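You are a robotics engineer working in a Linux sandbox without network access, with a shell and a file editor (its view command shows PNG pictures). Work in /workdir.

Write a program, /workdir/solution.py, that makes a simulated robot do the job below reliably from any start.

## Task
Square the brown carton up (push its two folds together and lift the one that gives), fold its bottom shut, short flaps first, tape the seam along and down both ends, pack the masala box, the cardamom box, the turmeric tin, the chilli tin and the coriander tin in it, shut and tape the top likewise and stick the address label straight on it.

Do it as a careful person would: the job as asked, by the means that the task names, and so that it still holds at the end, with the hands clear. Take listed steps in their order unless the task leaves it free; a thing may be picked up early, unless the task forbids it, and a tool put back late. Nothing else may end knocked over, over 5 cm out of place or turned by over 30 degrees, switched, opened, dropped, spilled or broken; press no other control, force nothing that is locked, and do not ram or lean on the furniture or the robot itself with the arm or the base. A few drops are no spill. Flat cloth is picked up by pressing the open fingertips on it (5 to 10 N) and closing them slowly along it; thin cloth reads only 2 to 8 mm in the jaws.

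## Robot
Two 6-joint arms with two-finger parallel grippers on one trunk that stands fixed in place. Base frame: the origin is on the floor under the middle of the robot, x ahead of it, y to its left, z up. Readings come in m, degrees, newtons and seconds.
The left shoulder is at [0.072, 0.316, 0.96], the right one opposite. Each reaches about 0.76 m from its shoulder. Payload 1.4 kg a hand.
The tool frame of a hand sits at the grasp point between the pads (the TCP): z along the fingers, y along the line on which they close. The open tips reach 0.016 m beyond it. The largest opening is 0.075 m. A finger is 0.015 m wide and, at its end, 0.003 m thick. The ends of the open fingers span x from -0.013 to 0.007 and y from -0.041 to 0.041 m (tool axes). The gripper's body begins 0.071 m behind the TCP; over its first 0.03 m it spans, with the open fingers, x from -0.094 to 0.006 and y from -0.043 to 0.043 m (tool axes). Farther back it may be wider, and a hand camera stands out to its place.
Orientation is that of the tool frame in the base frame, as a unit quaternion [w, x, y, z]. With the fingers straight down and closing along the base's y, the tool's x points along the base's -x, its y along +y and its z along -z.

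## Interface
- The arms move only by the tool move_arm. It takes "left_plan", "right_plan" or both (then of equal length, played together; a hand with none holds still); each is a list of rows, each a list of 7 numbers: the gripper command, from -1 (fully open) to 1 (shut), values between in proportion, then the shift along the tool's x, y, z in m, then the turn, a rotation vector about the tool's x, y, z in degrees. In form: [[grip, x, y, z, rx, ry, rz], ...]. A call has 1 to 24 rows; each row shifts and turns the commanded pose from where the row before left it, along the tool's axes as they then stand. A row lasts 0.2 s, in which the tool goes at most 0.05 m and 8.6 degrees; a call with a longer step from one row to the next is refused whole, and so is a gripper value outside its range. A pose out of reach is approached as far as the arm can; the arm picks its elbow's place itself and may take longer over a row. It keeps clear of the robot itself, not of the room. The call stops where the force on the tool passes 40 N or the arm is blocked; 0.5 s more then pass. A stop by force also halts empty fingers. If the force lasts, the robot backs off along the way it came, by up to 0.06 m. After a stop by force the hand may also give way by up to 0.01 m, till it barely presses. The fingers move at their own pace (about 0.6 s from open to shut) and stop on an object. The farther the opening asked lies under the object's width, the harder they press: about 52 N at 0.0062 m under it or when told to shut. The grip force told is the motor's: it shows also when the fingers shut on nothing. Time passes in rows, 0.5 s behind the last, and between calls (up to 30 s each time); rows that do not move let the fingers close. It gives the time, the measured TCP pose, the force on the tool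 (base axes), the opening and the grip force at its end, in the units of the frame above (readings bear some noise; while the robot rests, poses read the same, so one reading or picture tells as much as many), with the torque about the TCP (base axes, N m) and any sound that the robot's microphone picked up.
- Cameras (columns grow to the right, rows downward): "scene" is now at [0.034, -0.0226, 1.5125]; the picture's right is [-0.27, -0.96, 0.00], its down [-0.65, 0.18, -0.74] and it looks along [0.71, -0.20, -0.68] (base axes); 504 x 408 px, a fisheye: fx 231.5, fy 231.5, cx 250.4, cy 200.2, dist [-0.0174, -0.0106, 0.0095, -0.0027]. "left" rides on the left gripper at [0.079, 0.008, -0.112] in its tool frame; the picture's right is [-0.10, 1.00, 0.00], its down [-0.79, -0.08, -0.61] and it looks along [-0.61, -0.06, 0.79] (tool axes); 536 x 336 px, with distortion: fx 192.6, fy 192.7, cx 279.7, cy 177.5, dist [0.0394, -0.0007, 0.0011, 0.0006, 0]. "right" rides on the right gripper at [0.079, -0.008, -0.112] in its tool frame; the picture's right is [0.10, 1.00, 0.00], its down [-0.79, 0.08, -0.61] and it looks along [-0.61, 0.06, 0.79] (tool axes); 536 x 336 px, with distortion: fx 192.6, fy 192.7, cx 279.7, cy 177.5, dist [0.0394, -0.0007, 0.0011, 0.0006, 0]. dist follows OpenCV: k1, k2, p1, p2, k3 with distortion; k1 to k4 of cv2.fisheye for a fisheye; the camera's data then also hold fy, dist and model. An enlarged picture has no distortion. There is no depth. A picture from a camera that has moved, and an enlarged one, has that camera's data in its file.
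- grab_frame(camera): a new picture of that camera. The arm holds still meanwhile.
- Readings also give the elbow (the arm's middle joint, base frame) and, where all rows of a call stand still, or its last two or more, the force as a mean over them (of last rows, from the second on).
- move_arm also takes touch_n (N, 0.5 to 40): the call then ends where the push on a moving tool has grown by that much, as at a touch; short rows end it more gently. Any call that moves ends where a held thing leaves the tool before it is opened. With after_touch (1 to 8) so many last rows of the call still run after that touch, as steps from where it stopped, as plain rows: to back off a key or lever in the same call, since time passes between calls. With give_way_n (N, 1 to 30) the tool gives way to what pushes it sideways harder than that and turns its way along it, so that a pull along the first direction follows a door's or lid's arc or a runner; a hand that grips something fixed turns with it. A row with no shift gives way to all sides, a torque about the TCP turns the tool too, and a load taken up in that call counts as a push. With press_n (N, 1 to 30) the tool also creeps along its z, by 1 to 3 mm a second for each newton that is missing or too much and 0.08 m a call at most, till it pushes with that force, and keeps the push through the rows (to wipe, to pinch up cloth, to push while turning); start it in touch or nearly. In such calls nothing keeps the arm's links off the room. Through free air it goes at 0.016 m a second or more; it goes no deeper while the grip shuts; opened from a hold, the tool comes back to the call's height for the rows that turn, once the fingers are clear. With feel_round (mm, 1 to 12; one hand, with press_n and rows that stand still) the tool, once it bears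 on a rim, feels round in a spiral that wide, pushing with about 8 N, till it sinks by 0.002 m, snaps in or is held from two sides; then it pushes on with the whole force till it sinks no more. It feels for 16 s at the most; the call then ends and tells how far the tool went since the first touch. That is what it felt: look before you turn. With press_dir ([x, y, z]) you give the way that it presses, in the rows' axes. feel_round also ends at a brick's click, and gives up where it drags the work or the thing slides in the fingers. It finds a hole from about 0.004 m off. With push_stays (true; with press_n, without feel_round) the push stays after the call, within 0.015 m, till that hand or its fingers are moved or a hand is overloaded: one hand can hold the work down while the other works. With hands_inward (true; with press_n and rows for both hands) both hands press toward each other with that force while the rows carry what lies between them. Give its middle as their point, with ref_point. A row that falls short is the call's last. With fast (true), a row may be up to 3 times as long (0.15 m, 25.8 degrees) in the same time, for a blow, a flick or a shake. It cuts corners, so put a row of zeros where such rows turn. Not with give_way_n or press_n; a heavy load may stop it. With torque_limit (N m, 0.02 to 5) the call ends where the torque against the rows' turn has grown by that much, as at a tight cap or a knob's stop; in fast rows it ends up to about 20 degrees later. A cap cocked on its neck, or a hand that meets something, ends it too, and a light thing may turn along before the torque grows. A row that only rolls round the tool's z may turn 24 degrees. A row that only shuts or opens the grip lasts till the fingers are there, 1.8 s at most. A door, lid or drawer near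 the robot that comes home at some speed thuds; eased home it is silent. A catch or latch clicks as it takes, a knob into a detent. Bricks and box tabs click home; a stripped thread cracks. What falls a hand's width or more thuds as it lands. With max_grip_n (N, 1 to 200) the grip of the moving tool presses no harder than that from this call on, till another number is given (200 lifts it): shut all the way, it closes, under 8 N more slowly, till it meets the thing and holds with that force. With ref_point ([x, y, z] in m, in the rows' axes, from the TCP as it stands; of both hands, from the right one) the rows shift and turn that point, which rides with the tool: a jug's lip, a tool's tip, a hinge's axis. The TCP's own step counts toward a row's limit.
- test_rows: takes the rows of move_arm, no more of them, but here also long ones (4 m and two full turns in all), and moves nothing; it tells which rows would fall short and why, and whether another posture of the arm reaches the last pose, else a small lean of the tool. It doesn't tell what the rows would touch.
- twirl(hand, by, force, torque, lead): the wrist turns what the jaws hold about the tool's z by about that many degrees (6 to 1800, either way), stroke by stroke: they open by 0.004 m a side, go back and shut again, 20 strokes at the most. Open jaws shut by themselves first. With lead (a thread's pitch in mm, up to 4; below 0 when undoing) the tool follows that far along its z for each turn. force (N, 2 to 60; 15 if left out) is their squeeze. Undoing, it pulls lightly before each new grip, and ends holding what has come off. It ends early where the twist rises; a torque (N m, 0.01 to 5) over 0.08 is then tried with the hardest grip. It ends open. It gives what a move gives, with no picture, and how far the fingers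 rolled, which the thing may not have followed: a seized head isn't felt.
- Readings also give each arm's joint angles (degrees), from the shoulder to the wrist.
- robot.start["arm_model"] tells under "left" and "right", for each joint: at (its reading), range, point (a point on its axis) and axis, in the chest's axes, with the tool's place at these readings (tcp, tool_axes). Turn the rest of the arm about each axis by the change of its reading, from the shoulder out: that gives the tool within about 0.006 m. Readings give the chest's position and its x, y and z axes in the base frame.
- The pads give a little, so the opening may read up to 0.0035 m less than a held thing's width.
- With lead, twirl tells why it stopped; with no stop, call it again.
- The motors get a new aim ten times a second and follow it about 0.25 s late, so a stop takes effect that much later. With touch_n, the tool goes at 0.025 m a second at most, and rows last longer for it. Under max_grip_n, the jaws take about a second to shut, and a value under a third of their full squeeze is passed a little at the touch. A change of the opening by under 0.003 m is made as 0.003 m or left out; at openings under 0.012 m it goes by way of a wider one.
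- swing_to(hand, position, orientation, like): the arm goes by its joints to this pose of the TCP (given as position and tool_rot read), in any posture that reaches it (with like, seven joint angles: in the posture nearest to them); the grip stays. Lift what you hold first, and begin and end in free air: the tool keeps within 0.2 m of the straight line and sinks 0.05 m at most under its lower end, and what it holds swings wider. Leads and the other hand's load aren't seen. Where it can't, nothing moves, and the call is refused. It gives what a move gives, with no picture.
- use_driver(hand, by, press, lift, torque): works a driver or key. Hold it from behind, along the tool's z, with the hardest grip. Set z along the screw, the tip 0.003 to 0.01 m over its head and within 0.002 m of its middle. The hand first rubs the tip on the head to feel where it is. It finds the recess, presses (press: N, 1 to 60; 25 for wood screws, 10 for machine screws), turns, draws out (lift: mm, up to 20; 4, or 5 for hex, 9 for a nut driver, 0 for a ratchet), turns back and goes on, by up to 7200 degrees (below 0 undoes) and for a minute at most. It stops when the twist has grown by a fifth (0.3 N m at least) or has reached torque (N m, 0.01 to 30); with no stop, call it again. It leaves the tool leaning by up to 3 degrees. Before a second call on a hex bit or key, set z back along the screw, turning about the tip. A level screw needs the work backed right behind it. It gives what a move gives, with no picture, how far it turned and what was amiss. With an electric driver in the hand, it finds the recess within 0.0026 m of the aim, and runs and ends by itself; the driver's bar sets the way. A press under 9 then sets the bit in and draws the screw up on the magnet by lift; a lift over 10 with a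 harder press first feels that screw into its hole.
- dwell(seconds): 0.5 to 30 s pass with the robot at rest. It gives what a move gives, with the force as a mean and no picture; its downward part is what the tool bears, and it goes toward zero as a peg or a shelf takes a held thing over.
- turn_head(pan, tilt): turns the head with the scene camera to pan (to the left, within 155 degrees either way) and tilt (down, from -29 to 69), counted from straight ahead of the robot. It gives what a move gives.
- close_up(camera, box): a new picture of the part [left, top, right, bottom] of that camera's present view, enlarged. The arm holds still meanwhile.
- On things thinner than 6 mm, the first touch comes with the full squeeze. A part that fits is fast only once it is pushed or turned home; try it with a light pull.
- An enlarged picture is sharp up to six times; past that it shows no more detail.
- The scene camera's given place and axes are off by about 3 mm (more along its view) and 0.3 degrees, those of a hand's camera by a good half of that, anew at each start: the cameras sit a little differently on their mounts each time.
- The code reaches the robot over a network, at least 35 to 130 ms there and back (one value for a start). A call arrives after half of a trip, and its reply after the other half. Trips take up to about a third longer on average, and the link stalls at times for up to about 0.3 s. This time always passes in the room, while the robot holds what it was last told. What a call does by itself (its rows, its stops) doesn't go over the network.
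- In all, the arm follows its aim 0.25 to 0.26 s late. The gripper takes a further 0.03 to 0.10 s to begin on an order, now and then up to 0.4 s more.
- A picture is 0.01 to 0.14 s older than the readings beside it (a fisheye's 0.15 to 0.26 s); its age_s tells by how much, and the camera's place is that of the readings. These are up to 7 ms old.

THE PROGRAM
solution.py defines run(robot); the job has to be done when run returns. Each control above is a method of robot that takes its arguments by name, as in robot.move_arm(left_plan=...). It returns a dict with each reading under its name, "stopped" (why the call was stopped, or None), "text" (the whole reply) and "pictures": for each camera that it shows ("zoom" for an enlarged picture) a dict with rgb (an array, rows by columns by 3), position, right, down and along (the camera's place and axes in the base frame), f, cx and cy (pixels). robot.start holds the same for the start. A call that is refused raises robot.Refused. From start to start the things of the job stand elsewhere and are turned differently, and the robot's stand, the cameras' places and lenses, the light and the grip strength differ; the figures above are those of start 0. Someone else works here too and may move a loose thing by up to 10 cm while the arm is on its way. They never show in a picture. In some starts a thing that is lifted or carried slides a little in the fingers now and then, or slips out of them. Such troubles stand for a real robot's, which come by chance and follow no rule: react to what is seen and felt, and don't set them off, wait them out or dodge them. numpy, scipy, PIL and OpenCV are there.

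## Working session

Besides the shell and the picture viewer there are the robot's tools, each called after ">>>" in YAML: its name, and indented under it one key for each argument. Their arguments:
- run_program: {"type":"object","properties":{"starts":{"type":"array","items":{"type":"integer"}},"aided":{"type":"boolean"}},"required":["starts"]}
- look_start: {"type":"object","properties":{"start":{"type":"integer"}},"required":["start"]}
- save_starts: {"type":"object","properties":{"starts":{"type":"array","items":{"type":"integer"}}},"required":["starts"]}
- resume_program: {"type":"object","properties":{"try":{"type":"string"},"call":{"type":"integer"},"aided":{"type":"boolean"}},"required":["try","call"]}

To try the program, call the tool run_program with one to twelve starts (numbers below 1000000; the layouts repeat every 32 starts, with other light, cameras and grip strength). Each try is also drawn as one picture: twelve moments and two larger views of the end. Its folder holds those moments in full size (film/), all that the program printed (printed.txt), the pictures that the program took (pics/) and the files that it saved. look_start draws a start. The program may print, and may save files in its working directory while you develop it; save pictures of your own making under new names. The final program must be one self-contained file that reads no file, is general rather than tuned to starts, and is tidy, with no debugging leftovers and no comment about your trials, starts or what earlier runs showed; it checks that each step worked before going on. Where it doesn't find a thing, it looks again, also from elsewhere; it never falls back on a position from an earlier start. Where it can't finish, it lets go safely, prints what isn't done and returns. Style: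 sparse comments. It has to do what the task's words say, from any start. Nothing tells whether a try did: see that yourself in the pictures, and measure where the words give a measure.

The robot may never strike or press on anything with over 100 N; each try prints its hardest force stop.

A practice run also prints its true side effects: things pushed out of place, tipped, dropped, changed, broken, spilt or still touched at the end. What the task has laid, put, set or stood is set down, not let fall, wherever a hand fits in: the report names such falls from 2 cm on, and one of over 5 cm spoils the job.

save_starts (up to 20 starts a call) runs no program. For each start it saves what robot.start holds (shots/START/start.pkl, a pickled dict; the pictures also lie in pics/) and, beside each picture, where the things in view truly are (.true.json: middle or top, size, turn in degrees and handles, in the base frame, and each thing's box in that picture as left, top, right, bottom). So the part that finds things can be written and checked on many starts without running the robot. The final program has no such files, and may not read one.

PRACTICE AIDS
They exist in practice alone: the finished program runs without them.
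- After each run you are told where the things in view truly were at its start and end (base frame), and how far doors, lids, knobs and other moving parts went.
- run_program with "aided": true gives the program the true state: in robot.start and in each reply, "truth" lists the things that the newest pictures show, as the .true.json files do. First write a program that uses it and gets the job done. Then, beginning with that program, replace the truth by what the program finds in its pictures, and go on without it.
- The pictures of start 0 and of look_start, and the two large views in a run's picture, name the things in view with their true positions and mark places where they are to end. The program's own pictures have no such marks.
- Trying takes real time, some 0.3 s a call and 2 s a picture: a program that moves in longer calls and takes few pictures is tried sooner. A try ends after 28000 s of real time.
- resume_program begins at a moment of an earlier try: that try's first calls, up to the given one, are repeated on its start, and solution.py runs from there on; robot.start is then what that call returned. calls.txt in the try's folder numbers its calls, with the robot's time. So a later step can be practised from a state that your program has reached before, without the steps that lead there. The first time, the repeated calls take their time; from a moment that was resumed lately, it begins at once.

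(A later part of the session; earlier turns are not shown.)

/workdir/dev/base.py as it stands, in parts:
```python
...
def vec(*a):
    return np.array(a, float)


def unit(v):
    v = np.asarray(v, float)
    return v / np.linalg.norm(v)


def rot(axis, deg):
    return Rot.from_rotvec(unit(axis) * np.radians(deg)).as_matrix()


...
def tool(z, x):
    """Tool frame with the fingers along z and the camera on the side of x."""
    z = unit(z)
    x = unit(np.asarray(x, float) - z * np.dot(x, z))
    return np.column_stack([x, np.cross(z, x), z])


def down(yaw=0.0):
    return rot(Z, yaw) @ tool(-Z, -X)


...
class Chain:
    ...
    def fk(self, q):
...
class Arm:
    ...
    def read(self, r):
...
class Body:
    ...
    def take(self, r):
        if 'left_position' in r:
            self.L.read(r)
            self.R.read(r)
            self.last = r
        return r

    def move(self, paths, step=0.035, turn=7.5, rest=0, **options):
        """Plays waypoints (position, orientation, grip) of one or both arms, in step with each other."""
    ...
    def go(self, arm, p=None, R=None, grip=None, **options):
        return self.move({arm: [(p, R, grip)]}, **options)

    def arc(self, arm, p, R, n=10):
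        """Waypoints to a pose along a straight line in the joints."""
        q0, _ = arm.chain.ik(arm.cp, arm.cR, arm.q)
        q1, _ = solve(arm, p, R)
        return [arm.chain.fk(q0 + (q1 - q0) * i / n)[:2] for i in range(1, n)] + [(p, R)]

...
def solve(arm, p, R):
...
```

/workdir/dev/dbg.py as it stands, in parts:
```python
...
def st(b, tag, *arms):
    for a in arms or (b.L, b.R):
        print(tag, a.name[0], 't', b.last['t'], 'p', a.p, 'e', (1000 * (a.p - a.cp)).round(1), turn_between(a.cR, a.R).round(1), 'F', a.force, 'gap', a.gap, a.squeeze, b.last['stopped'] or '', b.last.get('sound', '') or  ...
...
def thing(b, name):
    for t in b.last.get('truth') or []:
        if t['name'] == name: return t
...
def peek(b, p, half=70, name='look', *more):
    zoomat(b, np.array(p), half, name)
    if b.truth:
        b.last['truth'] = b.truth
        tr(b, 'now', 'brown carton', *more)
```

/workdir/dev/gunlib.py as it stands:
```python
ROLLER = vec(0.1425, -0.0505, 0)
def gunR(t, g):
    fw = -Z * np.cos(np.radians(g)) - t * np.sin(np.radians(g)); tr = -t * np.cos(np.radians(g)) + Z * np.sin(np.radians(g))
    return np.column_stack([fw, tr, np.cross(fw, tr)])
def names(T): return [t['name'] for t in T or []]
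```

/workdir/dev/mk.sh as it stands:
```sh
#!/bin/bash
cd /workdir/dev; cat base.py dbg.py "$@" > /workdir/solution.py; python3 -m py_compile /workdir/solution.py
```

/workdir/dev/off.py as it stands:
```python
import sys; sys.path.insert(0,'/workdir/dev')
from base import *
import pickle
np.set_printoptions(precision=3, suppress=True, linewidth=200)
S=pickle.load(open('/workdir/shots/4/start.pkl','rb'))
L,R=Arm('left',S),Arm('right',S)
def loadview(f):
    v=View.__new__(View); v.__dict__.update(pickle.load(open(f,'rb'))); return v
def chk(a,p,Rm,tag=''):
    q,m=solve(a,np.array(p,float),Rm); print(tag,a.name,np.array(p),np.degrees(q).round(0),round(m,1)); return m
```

View /tmp/m.png

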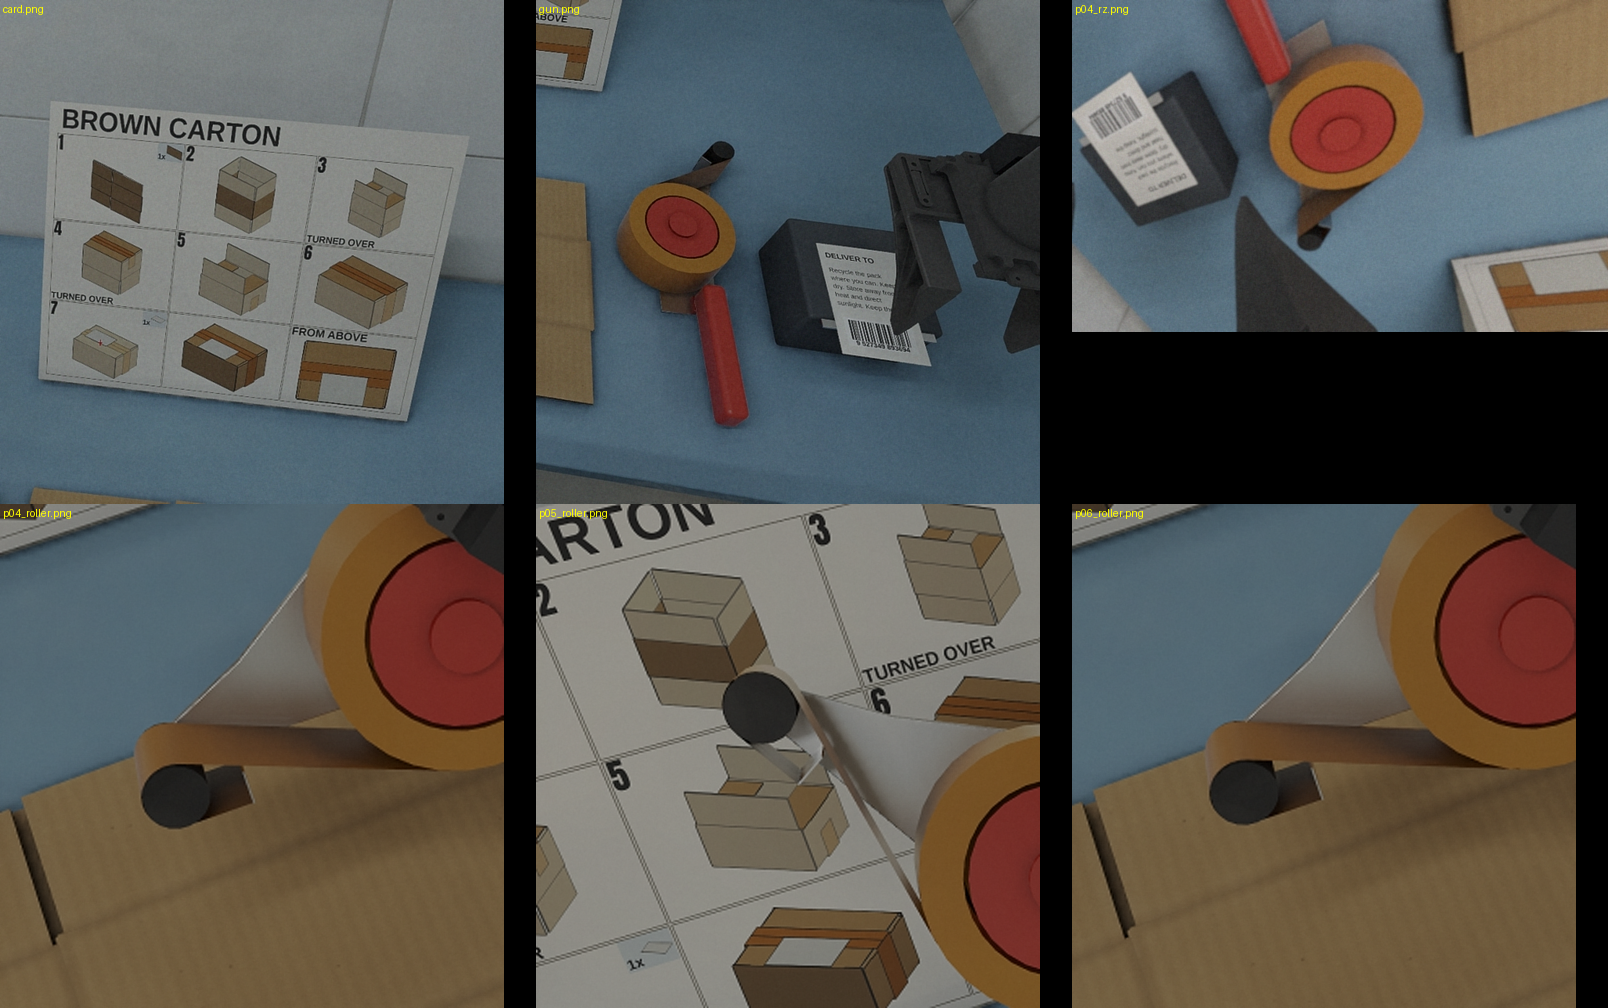

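```bash
cd /workdir; cat dev/lay.py; python3 dev/lay.py >/dev/null 2>&1; ls -t /tmp/*.png | head -3
```

```text
from off import *
import json
def layout(s):
    T={}
    for c in ['scene','left','right']:
        for t in json.load(open(f'/workdir/shots/{s}/pics/000_{c}.true.json'))['things']: T[t['name']]=t
    return T
def flat(T):
    t=T['brown carton inside']; u=rot(Z,t['yaw'])@X; w=rot(Z,t['yaw'])@Y
    return np.array(t['top'])*vec(1,1,0)+0.045*w+0.075*u,u,w
if __name__=='__main__':
  W=np.full((4*420,8*260,3),255,np.uint8)
  for s in range(32):
    T=layout(s); c,u,w=flat(T)
    def px(p): return (int(s%8*260+130-(p[1])*190),int(s//8*420+300-p[0]*190))
    im=np.full((330,520,3),255,np.uint8)
    def px(p): return (int(260-p[1]*380),int(330-p[0]*380))
    def rect(c,u,w,a,b,col): cv2.polylines(im,[np.array([px(c+u*i*a/2+w*j*b/2) for i,j in((1,1),(1,-1),(-1,-1),(-1,1))])],True,col,2)
    rect(c,u,w,0.37,0.25,(0,100,160)); rect(c,u,w,0.37,0.1,(0,100,160))
    for k,t in T.items():
        if 'size' in t and 'carton' not in k:
            if 'tin' in k: cv2.circle(im,px(t['centre']),10,(0,150,0),2)
            else: rect(np.array(t['centre']),rot(Z,t['yaw'])@X,rot(Z,t['yaw'])@Y,*t['size'][:2],(0,0,255) if 'gun' in k else (200,0,0))
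    for y in(0.3,-0.3): cv2.circle(im,px((0.06,y)),5,(0,0,0),-1); cv2.circle(im,px((0.06,y)),int(0.48*380),(200,200,200),1)
    cv2.putText(im,'%d yaw %d'%(s,T['brown carton inside']['yaw']),(5,20),0,0.7,(0,0,0),2); cv2.rectangle(im,(0,0),(519,329),(0,0,0),1)
    globals().setdefault('ims',[]).append(im)
  cv2.imwrite('/tmp/a.png',cv2.resize(np.vstack([np.hstack(ims[i:i+4]) for i in range(0,32,4)]),None,fx=.7,fy=.7,interpolation=cv2.INTER_AREA))
/tmp/a.png
/tmp/m.png
/tmp/b.png
```

View /tmp/a.png

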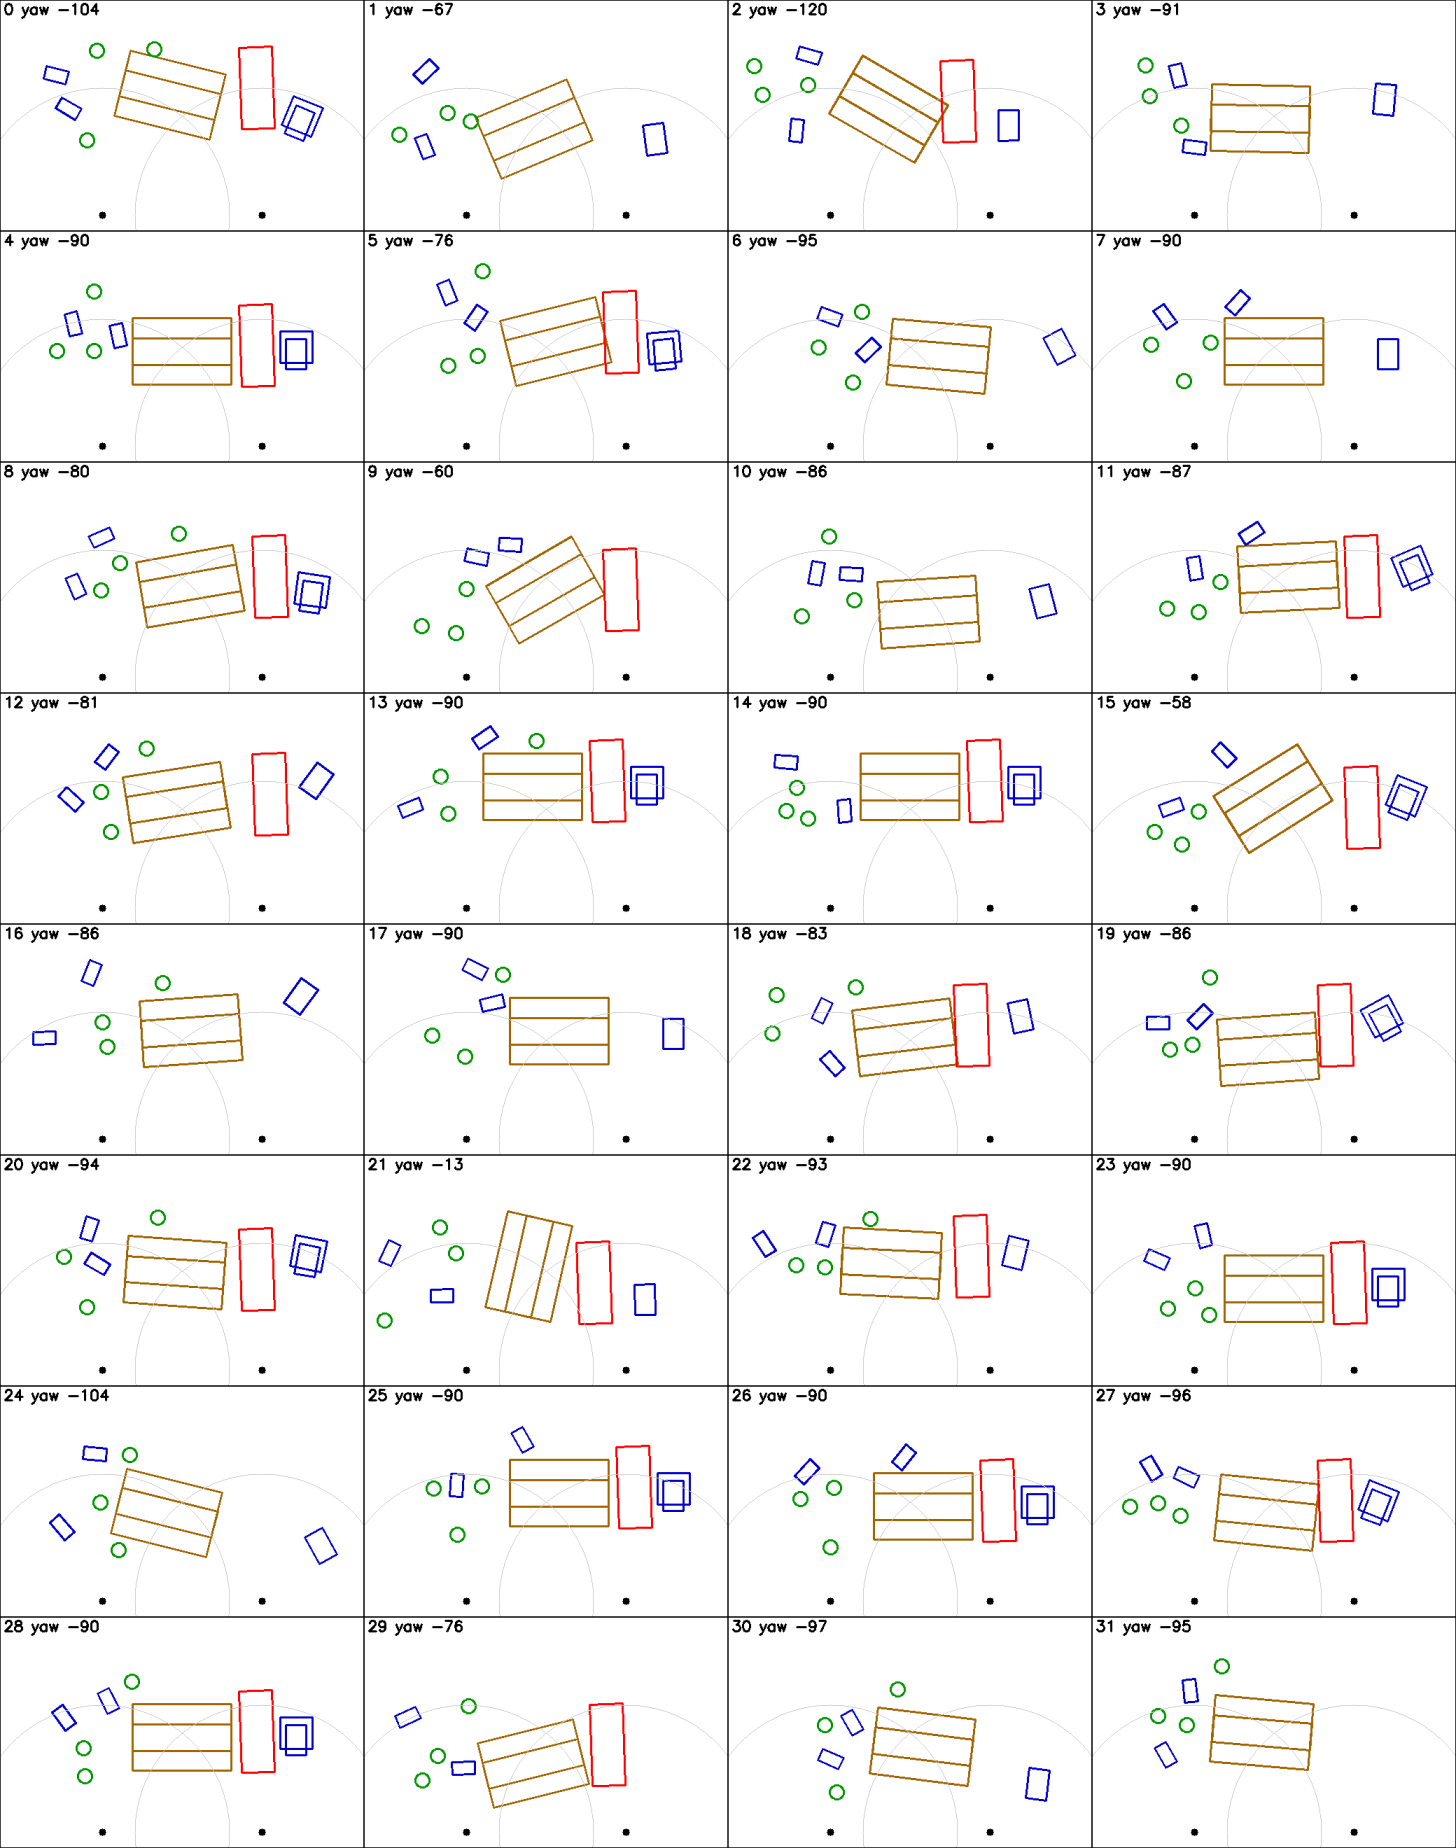

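```bash
cd /workdir/dev; cat > t6.py <<'EOF'
from off import *
exec(open('gunlib.py').read())
print(R.chain.points, R.chain.tcp, np.degrees(R.chain.at))
def path(c,psi,top,g0=0,g1=55):
    t=rot(Z,psi)@X; c=vec(c[0],c[1],top)
    return t,[(c-0.15*t-0.055*Z,g0),(c-0.122*t+0.012*Z,g0),(c+0.012*Z,10),(c+0.122*t+0.012*Z,45),(c+0.122*t-0.055*Z,g1),(c+0.14*t-0.055*Z,g1+35)]
for hx in (-0.047,):
 for pitch,skew in ((0,0),(15,0),(25,0)):
  GP=vec(hx,-0.0178,0); GR=rot(Y,-pitch)@tool(-Z,X)
  for c in ((0.38,0.03),(0.42,0.03),(0.46,0.03),(0.42,0.1),(0.42,-0.04)):
    s=''
    for psi in (90,120,135,150,165,180):
        ms=[]
        for top in (0.917,0.845):
            t,P=path(c,psi,top); m=[]
            for r,g in P:
                G=gunR(t,g); m.append(solve(R,r+G@(GP-ROLLER),G@GR)[1])
            ms.append('%3d@%d'%(min(m),np.argmin(m)))
        s+=' | %d: '%psi+' '.join(ms)
    print(pitch,c,s)
EOF
python3 t6.py
```

```text
[[ 0.06  -0.3    0.919]
 [ 0.079 -0.305  0.96 ]
 [ 0.107 -0.313  1.223]
 [ 0.35  -0.382  1.219]
 [ 0.387 -0.393  1.145]
 [ 0.349 -0.382  1.11 ]] [ 0.303 -0.382  0.979] [-15.84   6.29  98.27  75.96  90.49 -15.19]
0 (0.38, 0.03)  | 90: -99@3 -99@3 | 120:  26@5  22@0 | 135:  22@5  16@5 | 150:   4@5  -4@5 | 165: -16@5 -28@5 | 180: -50@5 -62@5
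0 (0.42, 0.03)  | 90: -99@3 -99@3 | 120:  27@5  24@0 | 135:  22@5  15@5 | 150:   3@5  -6@5 | 165: -18@5 -30@5 | 180: -55@5 -65@5
0 (0.46, 0.03)  | 90: -99@3 -99@3 | 120:  28@5  26@5 | 135:  22@5  15@5 | 150:   2@5  -6@5 | 165: -19@5 -31@5 | 180: -99@0 -64@5
0 (0.42, 0.1)  | 90: -99@3 -99@3 | 120: -99@5 -99@5 | 135:  28@5  28@5 | 150:  16@5   8@5 | 165:  -3@5 -14@5 | 180: -27@5 -41@5
0 (0.42, -0.04)  | 90: -99@5 -99@5 | 120:  27@5  21@5 | 135:   9@5   0@5 | 150: -10@5 -21@5 | 165: -38@5 -51@5 | 180: -108@5 -94@5
15 (0.38, 0.03)  | 90: -99@3 -99@3 | 120: -99@5 -99@5 | 135:  19@5  19@5 | 150:  12@5   4@5 | 165:  -8@5 -19@5 | 180: -99@1 -50@5
15 (0.42, 0.03)  | 90: -99@3 -99@3 | 120: -99@5 -99@5 | 135:  23@5  23@5 | 150:  10@5   2@5 | 165: -10@5 -22@5 | 180: -99@0 -99@0
15 (0.46, 0.03)  | 90: -99@3 -99@3 | 120: -99@5 -99@5 | 135:  27@5  25@5 | 150:   9@5   1@5 | 165: -99@1 -24@5 | 180: -99@0 -99@0
15 (0.42, 0.1)  | 90: -99@3 -99@3 | 120: -99@3 -99@3 | 135:  24@5  17@5 | 150:  23@5  17@5 | 165:   2@5  -6@5 | 180: -99@0 -99@0
15 (0.42, -0.04)  | 90: -99@3 -99@3 | 120:  15@5  15@5 | 135:  16@5   9@5 | 150:  -2@5 -12@5 | 165: -26@5 -40@5 | 180: -99@0 -82@5
25 (0.38, 0.03)  | 90: -99@3 -99@3 | 120: -99@3 -99@5 | 135:   9@5   9@5 | 150:  16@5  10@5 | 165:  -2@5 -12@5 | 180: -99@0 -41@5
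25 (0.42, 0.03)  | 90: -99@3 -99@3 | 120: -99@3 -99@5 | 135:  13@5  13@5 | 150:  15@5   8@5 | 165: -99@1 -15@5 | 180: -99@0 -99@0
25 (0.46, 0.03)  | 90: -99@3 -99@3 | 120: -99@3 -99@5 | 135:  17@5  17@5 | 150:  14@5   6@5 | 165: -99@0 -99@0 | 180: -99@0 -99@0
25 (0.42, 0.1)  | 90: -99@2 -99@3 | 120: -99@3 -99@3 | 135: -99@5 -99@5 | 150:  23@5  23@5 | 165: -99@0  -1@5 | 180: -99@0 -99@0
25 (0.42, -0.04)  | 90: -99@3 -99@3 | 120:   5@5   5@5 | 135:  12@5  12@5 | 150:   3@5  -6@5 | 165: -99@1 -32@5 | 180: -99@0 -99@0
```

```bash
cd /workdir/dev; sed -i 's/(c+0.14\*t-0.055\*Z,g1+35)/(c+0.14*t-0.055*Z,20)/; s/g1=55/g1=50/; s/(90,120,135,150,165,180)/(105,120,135,150,165,180)/; s/((0,0),(15,0),(25,0))/((0,0),(15,0))/' t6.py; python3 t6.py | tail -10
```

```text
0 (0.38, 0.03)  | 105:  21@4  15@0 | 120:  32@4  22@0 | 135:  35@4  21@4 | 150:  28@4   9@4 | 165:  18@4  -1@4 | 180:   5@4 -12@4
0 (0.42, 0.03)  | 105:  25@4  21@0 | 120:  36@4  24@0 | 135:  35@4  21@4 | 150:  28@4   9@4 | 165:  19@4  -1@4 | 180:   7@4 -10@4
0 (0.46, 0.03)  | 105:  29@4  23@0 | 120:  41@4  27@0 | 135:  36@4  22@4 | 150:  28@4  10@4 | 165:  21@4   0@4 | 180: -99@0  -7@4
0 (0.42, 0.1)  | 105: -99@3 -99@3 | 120:  35@4  26@0 | 135:  44@4  31@0 | 150:  34@4  19@4 | 165:  27@4   8@4 | 180:  19@0   0@4
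0 (0.42, -0.04)  | 105:  27@4  19@0 | 120:  37@4  23@4 | 135:  29@4  11@4 | 150:  22@4   0@4 | 165:   6@4 -10@4 | 180:   0@4 -25@4
15 (0.38, 0.03)  | 105: -99@3 -99@3 | 120:  22@4  22@4 | 135:  31@4  31@4 | 150:  43@4  37@4 | 165:  29@4  22@4 | 180: -99@1   3@4
15 (0.42, 0.03)  | 105: -99@3 -99@3 | 120:  26@4  26@4 | 135:  36@4  36@4 | 150:  43@0  35@4 | 165:  29@4  21@4 | 180: -99@0 -99@0
15 (0.46, 0.03)  | 105: -99@3 -99@3 | 120:  30@4  30@4 | 135:  41@4  41@4 | 150:  42@0  35@4 | 165: -99@1  23@4 | 180: -99@0 -99@0
15 (0.42, 0.1)  | 105: -99@3 -99@3 | 120: -99@3 -99@3 | 135:  36@4  36@4 | 150:  49@4  44@4 | 165:  31@1  31@4 | 180: -99@0 -99@0
15 (0.42, -0.04)  | 105:  18@4  18@4 | 120:  27@4  27@4 | 135:  37@4  37@4 | 150:  33@4  26@4 | 165:  16@4   6@4 | 180: -99@0  -7@4
```

```bash
cd /workdir/dev; cat > boxlib.py <<'EOF'
def frame(b, sign=1):
    w = thing(b, 'brown carton')
    d = rot(Z, w['yaw'] + 90 * sign) @ X
    c = np.array(w['centre']) + 0.075 * d
    c[2] = 0
    n = d if d @ vec(0.6, 0.8, 0) > 0 else -d
    return c, np.cross(Z, n), n
EOF
cat > e14.py <<'EOF'
def run(robot):
    b = Body(robot); L, R = b.L, b.R
    b.move({R: b.arc(R, vec(0.3, -0.25, 1.02), down())})
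    peek(b, (0.38, 0.02, 0.9)); c, t, n = frame(b); print(c, t, n)
    def grip(c, n, dz=0):
        t = np.cross(Z, n); z = unit(-Z - 0.6 * t)
        return c + 0.075 * n + vec(0, 0, 0.975 + dz), tool(z, t)
    p, Rg = grip(c, n)
    b.move({L: [(L.p + vec(0, 0.08, 0.06),)] }); b.move({L: b.arc(L, p - 0.06 * Rg[:, 2], Rg)}); b.go(L, grip=-0.3)
    b.go(L, p, step=0.01); b.go(L, grip=1)
    C = vec(0.40, 0.03, 0)
    way = [grip(c + (C - c) * s, rot(Z, 1 + 62 * s) @ X, 0.015) for s in np.linspace(0, 1, 8)]
    b.move({L: way + [grip(C, rot(Z, 63) @ X, -0.002)]}, step=0.012, turn=5)
    b.go(L, grip=-0.3); b.go(L, L.cp - 0.06 * L.cR[:, 2]); b.go(L, L.cp + 0.12 * Y)
    peek(b, (0.38, 0.02, 0.9)); c, t, n = frame(b); print(c, t, n)
    def tip(arm, a, r=0.057):
        d = -arm.side * n; h = c - 0.075 * d + 0.917 * Z
        Rt = tool(-Z + 0.65 * d - (0.35 if arm is L else 0.0) * t, t)
        a = np.radians(a)
        return h + r * (np.sin(a) * d + np.cos(a) * Z) + 0.006 * (np.sin(a) * Z - np.cos(a) * d) - 0.014 * Rt[:, 2], Rt, 1
    for a in (L, R): print([round(solve(a, *tip(a, k)[:2])[1]) for k in (-25, 0, 45, 90)])
    b.move({a: b.arc(a, *tip(a, -25)[:2]) for a in (L, R)}); b.move({a: [tip(a, -25)] for a in (L, R)})
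    last = -25
    for top in (20, 45, 70, 90, 100):
        b.move({k: [tip(k, a) for a in np.linspace(last, top, 4)] for k in (L, R)}, step=0.01, rest=2); st(b, top); peek(b, (0.4, 0.03, 0.9)); last = top
    b.move({k: [tip(k, a) for a in np.linspace(top, 10, 6)] for k in (L, R)}, step=0.015); peek(b, (0.4, 0.03, 0.9))
EOF
./mk.sh boxlib.py e14.py
```

```text
(no output)
```

>>> resume_program:
  try: "024_start28"
  call: 56
  aided: true

```text
start 28: the program ran to its end; ended at 144 s after 27 calls; force stops 3, the hardest at 50 N; side effects: spice carton is still touched; spice carton back is still touched; spice carton back bottom is still touched; spice carton front bottom is still touched; picture: runs/025_start28/film.png
truly, at the start (base frame, m): brown carton middle [0.415, 0.075, 0.742], turned -90.0 degrees; masala box middle [0.49, 0.444, 0.758], turned -144.0 degrees; brown carton inside top [0.37, 0.075, 0.818], turned -90.0 degrees; cardamom box middle [0.553, 0.277, 0.758], turned 27.0 degrees; turmeric tin middle [0.27, 0.364, 0.76], turned -55.0 degrees; chilli tin middle [0.374, 0.37, 0.76], turned 18.0 degrees; coriander tin middle [0.624, 0.187, 0.76], turned -115.0 degrees; address label middle [0.405, -0.43, 0.815], turned -90.0 degrees; label feeder middle [0.431, -0.43, 0.777], turned -90.0 degrees; red tape gun middle [0.438, -0.281, 0.769], turned 2.0 degrees; brown carton left bottom flap middle [0.33, 0.11, 0.748], turned to 0.0 degrees (shut 90.0, open 0.0); brown carton left wall middle [0.415, 0.11, 0.748], turned to 2.0 degrees (shut 90.0, open 0.0); brown carton front bottom flap middle [0.326, 0.075, 0.742], turned to 0.0 degrees (shut 90.0, open 0.0); brown carton left top flap middle [0.5, 0.11, 0.748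], turned to 0.0 degrees (shut 90.0, open 0.0); brown carton right bottom flap middle [0.33, -0.11, 0.744], turned to -0.0 degrees (shut 90.0, open 0.0); brown carton front top flap middle [0.504, 0.075, 0.742], turned to 0.0 degrees (shut 90.0, open 0.0)
truly, at the end (base frame, m): brown carton middle [0.36, -0.05, 0.866], turned -29.0 degrees; masala box middle [0.49, 0.444, 0.758], turned -144.0 degrees; brown carton inside top [0.398, 0.017, 0.911], turned -29.0 degrees; cardamom box middle [0.553, 0.277, 0.758], turned 27.0 degrees; turmeric tin middle [0.27, 0.364, 0.76], turned -55.0 degrees; chilli tin middle [0.374, 0.37, 0.76], turned 18.0 degrees; coriander tin middle [0.624, 0.187, 0.76], turned -115.0 degrees; address label middle [0.405, -0.43, 0.815], turned -90.0 degrees; brown carton back bottom flap middle [0.437, 0.083, 0.955], turned to 1.8 degrees (shut 90.0, open 0.0); brown carton front bottom flap middle [0.361, -0.048, 0.955], turned to 1.9 degrees (shut 90.0, open 0.0); brown carton back wall middle [0.437, 0.084, 0.866], turned to 90.6 degrees (shut 90.0, open 0.0); brown carton left bottom flap middle [0.333, 0.054, 0.926], turned to 71.1 degrees (shut 90.0, open 0.0); brown carton right bottom flap middle [0.465, -0.02, 0.926], turned to 70.7 degrees (shut 90.0, open 0.0); brown carton left wall middle [0.302, 0.072, 0.866], turned to 89.4 degrees (shut 90.0, open 0.0); brown carton front top flap middle [0.36, -0.05, 0.778], turned to -0.9 degrees (shut 90.0, open 0.0); brown carton back top flap middle [0.437, 0.082, 0.778], turned to 2.0 degrees (shut 90.0, open 0.0)
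truly, parts that move: brown carton left bottom flap turns from 90 (shut) to 0 (open) degrees: 0 at the start, 0 to 133.3 on the way, 71.1 at the end; brown carton left wall turns from 90 (shut) to 0 (open) degrees: 2 at the start, 2 to 89.9 on the way, 89.4 at the end; brown carton front bottom flap turns from 90 (shut) to 0 (open) degrees: 0 at the start, -3.3 to 8.3 on the way, 1.9 at the end; brown carton left top flap turns from 90 (shut) to 0 (open) degrees: 0 at the start, 0 to 0 on the way, -0 at the end; brown carton right bottom flap turns from 90 (shut) to 0 (open) degrees: -0 at the start, -0 to 132.8 on the way, 70.7 at the end; brown carton front top flap turns from 90 (shut) to 0 (open) degrees: 0 at the start, -0.9 to 2.3 on the way, -0.9 at the end; brown carton right wall turns from 90 (shut) to 0 (open) degrees: 82.9 at the start, 82.9 to 89.9 on the way, 89.9 at the end; brown carton right top flap turns from 90 (shut) to 0 (open) degrees: -0 at the start, -0 to -0 on the way, -0 at the end
 0.9618] e [-24.6 -22.6 -11.5] [ 7.   2.3 -0.5] F [ -8.24 -15.04   6.35] gap 0.0 44.2  
   truth: bbf=8; brown carton [0.36, -0.051, 0.866] yaw -30.0 tilt 90; bw=90; fbf=8; ftf=1; lbf=71; lw=90; rbf=71; rw=90
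70 l t 138.7 p [0.4325 0.0789 0.9466] e [25.3 29.6 -6.8] [-9.5 -3.3  5. ] F [10.53 18.32 11.28] gap 0.0 44.2  
70 r t 138.7 p [ 0.3434 -0.0431  0.9367] e [-38.2 -35.8 -17.2] [12.   3.5 -0.2] F [ -7.23 -16.82   8.87] gap 0.0 44.8  
   truth: bbf=8; brown carton [0.359, -0.053, 0.866] yaw -30.0 tilt 90; bw=90; fbf=3; ftf=2; lbf=71; lw=90; rbf=71; rw=90
   [t=140.6] STOP stopped in row 6 (right hand): the force on the tool passed its limit at 45 N (the readings are from after the stop); the commanded pose is now the measured one
90 l t 140.6 p [0.4403 0.0845 0.9331] e [0. 0. 0.] [0. 0. 0.] F [ 9.13 23.16 14.21] gap 0.0 44.1 stopped in row 6 (right hand): the force on the tool passed its limit at 45 N (the readings are from after the stop); the commanded pose is now the measured one 
90 r t 140.6 p [ 0.3416 -0.043   0.931 ] e [0. 0. 0.] [0. 0. 0.] F [ -6.06 -22.04  30.78] gap 0.0 44.4 stopped in row 6 (right hand): the force on the tool passed its limit at 45 N (the readings are from after the stop); the commanded pose is now the measured one 
   truth: bbf=2; brown carton [0.36, -0.051, 0.866] yaw -29.0 tilt 90; btf=1; bw=91; fbf=2; ftf=0; lbf=71; lw=89; rbf=71
   [t=142.8] STOP stopped in row 8 (right hand): the force on the tool passed its limit at 48 N (the readings are from after the stop); the commanded pose is now the measured one
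100 l t 142.8 p [0.4404 0.0841 0.9326] e [0. 0. 0.] [0. 0. 0.] F [2.1 6.3 7.8] gap 0.0 44.1 stopped in row 8 (right hand): the force on the tool passed its limit at 48 N (the readings are from after the stop); the commanded pose is now the measured one 
100 r t 142.8 p [ 0.3419 -0.043   0.93  ] e [0. 0. 0.] [0. 0. 0.] F [-5.5 -5.5 10. ] gap 0.0 44.8 stopped in row 8 (right hand): the force on the tool passed its limit at 48 N (the readings are from after the stop); the commanded pose is now the measured one 
   truth: bbf=2; brown carton [0.36, -0.051, 0.866] yaw -29.0 tilt 90; btf=1; bw=91; fbf=2; ftf=0; lbf=71; lw=89; rbf=71
   [t=144.4] STOP stopped in row 5 (right hand): the force on the tool passed its limit at 50 N (the readings are from after the stop); the commanded pose is now the measured one
   truth: bbf=2; brown carton [0.36, -0.05, 0.866] yaw -29.0 tilt 90; btf=2; bw=91; fbf=2; ftf=-1; lbf=71; lw=89; rbf=71
```

```bash
cd /workdir/dev; cat > e15.py <<'EOF'
def run(robot):
    b = Body(robot); L, R = b.L, b.R
    peek(b, (0.35, 0.0, 0.9))
    def hinge(name):
        t = thing(b, 'brown carton %s bottom flap' % name); return np.array(t['pivot'])
    hr, hl = hinge('right'), hinge('left')
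    u = unit(hl - hr); w = np.cross(u, Z)
    def tip(arm, a, r=0.056):
        h, d = (hl, -u) if arm is L else (hr, u)
        Rt = rot(w, -np.interp(a, (90, 160), (12, -5)) * arm.side) @ rot(Y, -8) @ down(np.degrees(np.arctan2(w[1], w[0])))
        a = np.radians(a)
        return h + r * (np.sin(a) * d + np.cos(a) * Z) + 0.008 * (np.sin(a) * Z - np.cos(a) * d) - 0.014 * Rt[:, 2] - 0.02 * w, Rt, 1
    b.move({k: [tip(k, a) for a in (0, 20, 40)] for k in (L, R)}, step=0.015)
    for top, wait in ((120, 20), (155, 0), (170, 0), (185, 0)):
        if b.move({k: [tip(k, a) for a in np.linspace(50, top, top // 12)] for k in (L, R)}, step=0.015, rest=2): break
        st(b, top)
        if wait: b.take(robot.dwell(seconds=wait)); st(b, top)
        peek(b, (0.35, 0.0, 0.9))
        b.move({k: [tip(k, a) for a in np.linspace(top, 40, 6)] for k in (L, R)}, step=0.015); peek(b, (0.35, 0.0, 0.9))
    b.take(robot.dwell(seconds=30)); peek(b, (0.35, 0.0, 0.9))
EOF
./mk.sh boxlib.py e15.py
```

```text
(no output)
```

>>> resume_program:
  try: "024_start28"
  call: 56
  aided: true

```text
start 28: the program ran to its end; ended at 143 s after 6 calls; force stops 0; side effects: spice carton left bottom is still touched; spice carton right bottom is still touched; picture: runs/026_start28/film.png
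truly, at the start (base frame, m): brown carton middle [0.415, 0.075, 0.742], turned -90.0 degrees; masala box middle [0.49, 0.444, 0.758], turned -144.0 degrees; brown carton inside top [0.37, 0.075, 0.818], turned -90.0 degrees; cardamom box middle [0.553, 0.277, 0.758], turned 27.0 degrees; turmeric tin middle [0.27, 0.364, 0.76], turned -55.0 degrees; chilli tin middle [0.374, 0.37, 0.76], turned 18.0 degrees; coriander tin middle [0.624, 0.187, 0.76], turned -115.0 degrees; address label middle [0.405, -0.43, 0.815], turned -90.0 degrees; label feeder middle [0.431, -0.43, 0.777], turned -90.0 degrees; red tape gun middle [0.438, -0.281, 0.769], turned 2.0 degrees; brown carton left bottom flap middle [0.33, 0.11, 0.748], turned to 0.0 degrees (shut 90.0, open 0.0); brown carton left wall middle [0.415, 0.11, 0.748], turned to 2.0 degrees (shut 90.0, open 0.0); brown carton front bottom flap middle [0.326, 0.075, 0.742], turned to 0.0 degrees (shut 90.0, open 0.0); brown carton left top flap middle [0.5, 0.11, 0.748], turned to 0.0 degrees (shut 90.0, open 0.0); brown carton right bottom flap middle [0.33, -0.11, 0.744], turned to -0.0 degrees (shut 90.0, open 0.0); brown carton front top flap middle [0.504, 0.075, 0.742], turned to 0.0 degrees (shut 90.0, open 0.0)
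truly, at the end (base frame, m): brown carton middle [0.278, 0.015, 0.866], turned -89.0 degrees; masala box middle [0.49, 0.444, 0.758], turned -144.0 degrees; brown carton inside top [0.355, 0.016, 0.911], turned -89.0 degrees; cardamom box middle [0.553, 0.277, 0.758], turned 27.0 degrees; turmeric tin middle [0.27, 0.364, 0.76], turned -55.0 degrees; chilli tin middle [0.374, 0.37, 0.76], turned 18.0 degrees; address label middle [0.405, -0.43, 0.815], turned -90.0 degrees; brown carton left bottom flap middle [0.352, 0.088, 0.904], turned to 103.3 degrees (shut 90.0, open 0.0); brown carton right bottom flap middle [0.358, -0.063, 0.901], turned to 108.2 degrees (shut 90.0, open 0.0); brown carton right wall middle [0.357, -0.099, 0.866], turned to 87.4 degrees (shut 90.0, open 0.0); brown carton left wall middle [0.353, 0.125, 0.866], turned to 87.4 degrees (shut 90.0, open 0.0); brown carton front bottom flap middle [0.277, 0.015, 0.955], turned to -1.5 degrees (shut 90.0, open 0.0); brown carton back bottom flap middle [0.435, 0.011, 0.955], turned to -4.9 degrees (shut 90.0, open 0.0); brown carton back wall middle [0.432, 0.011, 0.866], turned to 92.6 degrees (shut 90.0, open 0.0); brown carton right top flap middle [0.357, -0.099, 0.782], turned to -0.0 degrees (shut 90.0, open 0.0); brown carton left top flap middle [0.353, 0.125, 0.782], turned to -0.0 degrees (shut 90.0, open 0.0)
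truly, parts that move: brown carton left bottom flap turns from 90 (shut) to 0 (open) degrees: 0 at the start, 0 to 103.5 on the way, 103.3 at the end; brown carton left wall turns from 90 (shut) to 0 (open) degrees: 2 at the start, 2 to 87.4 on the way, 87.4 at the end; brown carton front bottom flap turns from 90 (shut) to 0 (open) degrees: 0 at the start, -1.5 to 0 on the way, -1.5 at the end; brown carton left top flap turns from 90 (shut) to 0 (open) degrees: 0 at the start, 0 to 0 on the way, -0 at the end; brown carton right bottom flap turns from 90 (shut) to 0 (open) degrees: -0 at the start, -0 to 108.3 on the way, 108.2 at the end; brown carton front top flap turns from 90 (shut) to 0 (open) degrees: 0 at the start, 0 to 0 on the way, 0 at the end; brown carton right wall turns from 90 (shut) to 0 (open) degrees: 87.4 at the start, 87.4 to 87.4 on the way, 87.4 at the end; brown carton back bottom flap turns from 90 (shut) to 0 (open) degrees: -4.9 at the start, -4.9 to -4.9 on the way, -4.9 at the end
   truth: bbf=-5; brown carton [0.278, 0.015, 0.866] yaw -89.0 tilt 90; fbf=-2; lbf=71; ltf=-0; lw=87; rbf=71; rtf=-0; rw=87
   [t=112.0] STOP stopped in row 11 (left hand): the arm was blocked (hand on something outside); the commanded pose is now the measured one
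   truth: bbf=-5; brown carton [0.278, 0.015, 0.866] yaw -89.0 tilt 90; bw=93; fbf=-2; lbf=103; lw=87; rbf=108; rtf=-0; rw=87
```

```bash
cd /workdir; cat $(ls -d runs/* | tail -1)/printed.txt | cut -c1-220 | head -12
```

```text
   truth: bbf=-5; brown carton [0.278, 0.015, 0.866] yaw -89.0 tilt 90; fbf=-2; lbf=71; ltf=-0; lw=87; rbf=71; rtf=-0; rw=87
   [t=112.0] STOP stopped in row 11 (left hand): the arm was blocked (hand on something outside); the commanded pose is now the measured one
   truth: bbf=-5; brown carton [0.278, 0.015, 0.866] yaw -89.0 tilt 90; bw=93; fbf=-2; lbf=103; lw=87; rbf=108; rtf=-0; rw=87
```

```bash
cd /workdir/dev; cat >> base.py <<'EOF'


def hand_spheres(gap):
    """Rows of x, y, z, radius in the tool frame."""
    s = []
    for z, thick in ((0.013, 0.003), (0.004, 0.006), (-0.008, 0.009), (-0.022, 0.013), (-0.038, 0.019), (-0.055, 0.026)):
        r, back = thick / 2, -0.005 - 1.26 * (0.015 - z)
        for x in np.linspace(0.006 - r, back + r, 2 + int(-back / 0.015)):
            s += [(x, side * (gap / 2 + r), z, r) for side in (-1, 1)]
    s += [(x, y, -0.083, 0.012) for x in np.linspace(-0.085, -0.006, 6) for y in np.linspace(-0.035, 0.035, 5)]
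    s += [(-0.044, 0, z, 0.032) for z in (-0.115, -0.14, -0.165)]
    s += [(0.08, 0, -0.125, 0.019), (0.055, 0, -0.13, 0.013), (0.03, 0, -0.13, 0.013), (0.005, 0, -0.13, 0.013)]
    return np.array(s)


def spheres(arm, p, R, gap, q=None):
    s = hand_spheres(gap)
    s[:, :3] = p + s[:, :3] @ R.T
    if q is not None:
        P = arm.chain.fk(q)[2]
        joints = (p + R @ vec(-0.044, 0, -0.185), P[3], P[2], P[1])
        s = np.vstack([s] + [np.c_[np.linspace(a, b, 7), np.full(7, 0.036)] for a, b in zip(joints, joints[1:])])
    return s


def clearance(s, blocks):
    """Least distance of spheres from blocks, each given by its middle, axes and size."""
    least = 1.0
    for middle, axes, size in blocks:
        d = np.abs((s[:, :3] - middle) @ axes) - np.asarray(size) / 2
        least = min(least, (np.linalg.norm(np.maximum(d, 0), axis=1) + np.minimum(d.max(1), 0) - s[:, 3]).min())
    return least


def apart(a, b):
    return (np.linalg.norm(a[:, None, :3] - b[:, :3], axis=2) - a[:, 3:] - b[:, 3]).min()
EOF
cat > t7.py <<'EOF'
from off import *
import itertools
def longflaps(c,t,n,z): 
    A=np.column_stack([t,n,Z]); return [(c+s*0.075*n+(z+0.038-0.05)*Z,A,(0.213,0.0035,0.176)) for s in (1,-1)]
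def ends(c,t,n,z):
    A=np.column_stack([t,n,Z]); return [(c+s*0.11*t+(z-0.054)*Z,A,(0.0035,0.15,0.1)) for s in (1,-1)]
c=vec(0.355,0.013,0); t=Y; n=X
for mode in ('y','x'):
  res=[]
  for tilt,pitch,off in itertools.product((-5,0,10,15,20,25),(0,4,8,15),(0,-0.01,-0.02,-0.03,-0.04)):
    S=[];m=[]
    for a in (L,R):
        d=-a.side*t; h=c-0.11*d+0.913*Z
        z=unit(-Z+np.tan(np.radians(tilt))*d+np.tan(np.radians(pitch))*n)
        Rt=tool(z,-n if mode=='y' else -d); an=np.radians(160)
        p=h+0.056*(np.sin(an)*d+np.cos(an)*Z)+0.008*(np.sin(an)*Z-np.cos(an)*d)-0.014*Rt[:,2]+off*n
        q,mm=solve(a,p,Rt); m.append(mm); S.append(spheres(a,p,Rt,0,q))
    cl=[min(clearance(s,longflaps(c,t,n,0.917)) for s in S),min(clearance(s,ends(c,t,n,0.917)) for s in S),apart(*S)]
    res.append((min(cl[0],cl[1]+0.008,cl[2]),tilt,pitch,off,np.round(cl,3),np.round(m)))
  res.sort(key=lambda r:-r[0])
  for r in res[:5]: print(mode,r)
EOF
python3 t7.py
```

```text
y (np.float64(0.0033477777224697382), 0, 0, -0.03, array([0.003, 0.006, 0.073]), array([31., 29.]))
y (np.float64(0.0028771179090419253), -5, 0, -0.03, array([0.003, 0.011, 0.056]), array([27., 25.]))
y (np.float64(0.001616792065563399), 10, 0, -0.03, array([ 0.002, -0.003,  0.107]), array([38., 38.]))
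y (np.float64(0.0015800231290580627), 0, 8, -0.04, array([0.002, 0.006, 0.073]), array([39., 38.]))
y (np.float64(0.001482742712044502), 0, 0, -0.04, array([0.001, 0.006, 0.073]), array([32., 30.]))
x (np.float64(0.013395141620432049), 15, 0, 0, array([0.026, 0.005, 0.021]), array([40., 40.]))
x (np.float64(0.013395141620432049), 15, 0, -0.01, array([0.016, 0.005, 0.021]), array([41., 41.]))
x (np.float64(0.013381271910417136), 15, 4, 0, array([0.018, 0.005, 0.021]), array([45., 45.]))
x (np.float64(0.010508426030333622), 15, 8, 0, array([0.011, 0.005, 0.021]), array([50., 49.]))
x (np.float64(0.00908137465703628), 20, 8, 0, array([0.01 , 0.001, 0.037]), array([54., 54.]))
```

```bash
cd /workdir/dev; cat > e15.py <<'EOF'
def run(robot):
    b = Body(robot); L, R = b.L, b.R
    peek(b, (0.35, 0.0, 0.9))
    def hinge(name):
        t = thing(b, 'brown carton %s bottom flap' % name); return np.array(t['pivot'])
    hr, hl = hinge('right'), hinge('left')
    u = unit(hl - hr); w = np.cross(u, Z)
    def tip(arm, a, r=0.056):
        h, d = (hl, -u) if arm is L else (hr, u)
        Rt = tool(-Z + d * np.tan(np.radians(np.interp(a, (0, 100, 150), (40, 35, 17)))), -d)
        a = np.radians(a)
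        return h + r * (np.sin(a) * d + np.cos(a) * Z) + 0.008 * (np.sin(a) * Z - np.cos(a) * d) - 0.014 * Rt[:, 2], Rt, 1
    b.move({k: [tip(k, a) for a in (-20, 20, 40)] for k in (L, R)}, step=0.015)
    for top, wait in ((125, 30), (125, 0), (125, 0), (155, 0), (170, 0), (185, 0)):
        if b.move({k: [tip(k, a) for a in np.linspace(50, top, top // 12)] for k in (L, R)}, step=0.015, rest=3): break
        st(b, top)
        if wait: b.take(robot.dwell(seconds=wait)); st(b, top)
        peek(b, (0.35, 0.0, 0.9))
        b.move({k: [tip(k, a) for a in np.linspace(top, 40, 6)] for k in (L, R)}, step=0.015); peek(b, (0.35, 0.0, 0.9))
    b.take(robot.dwell(seconds=30)); peek(b, (0.35, 0.0, 0.9))
EOF
./mk.sh boxlib.py e15.py
```

```text
(no output)
```

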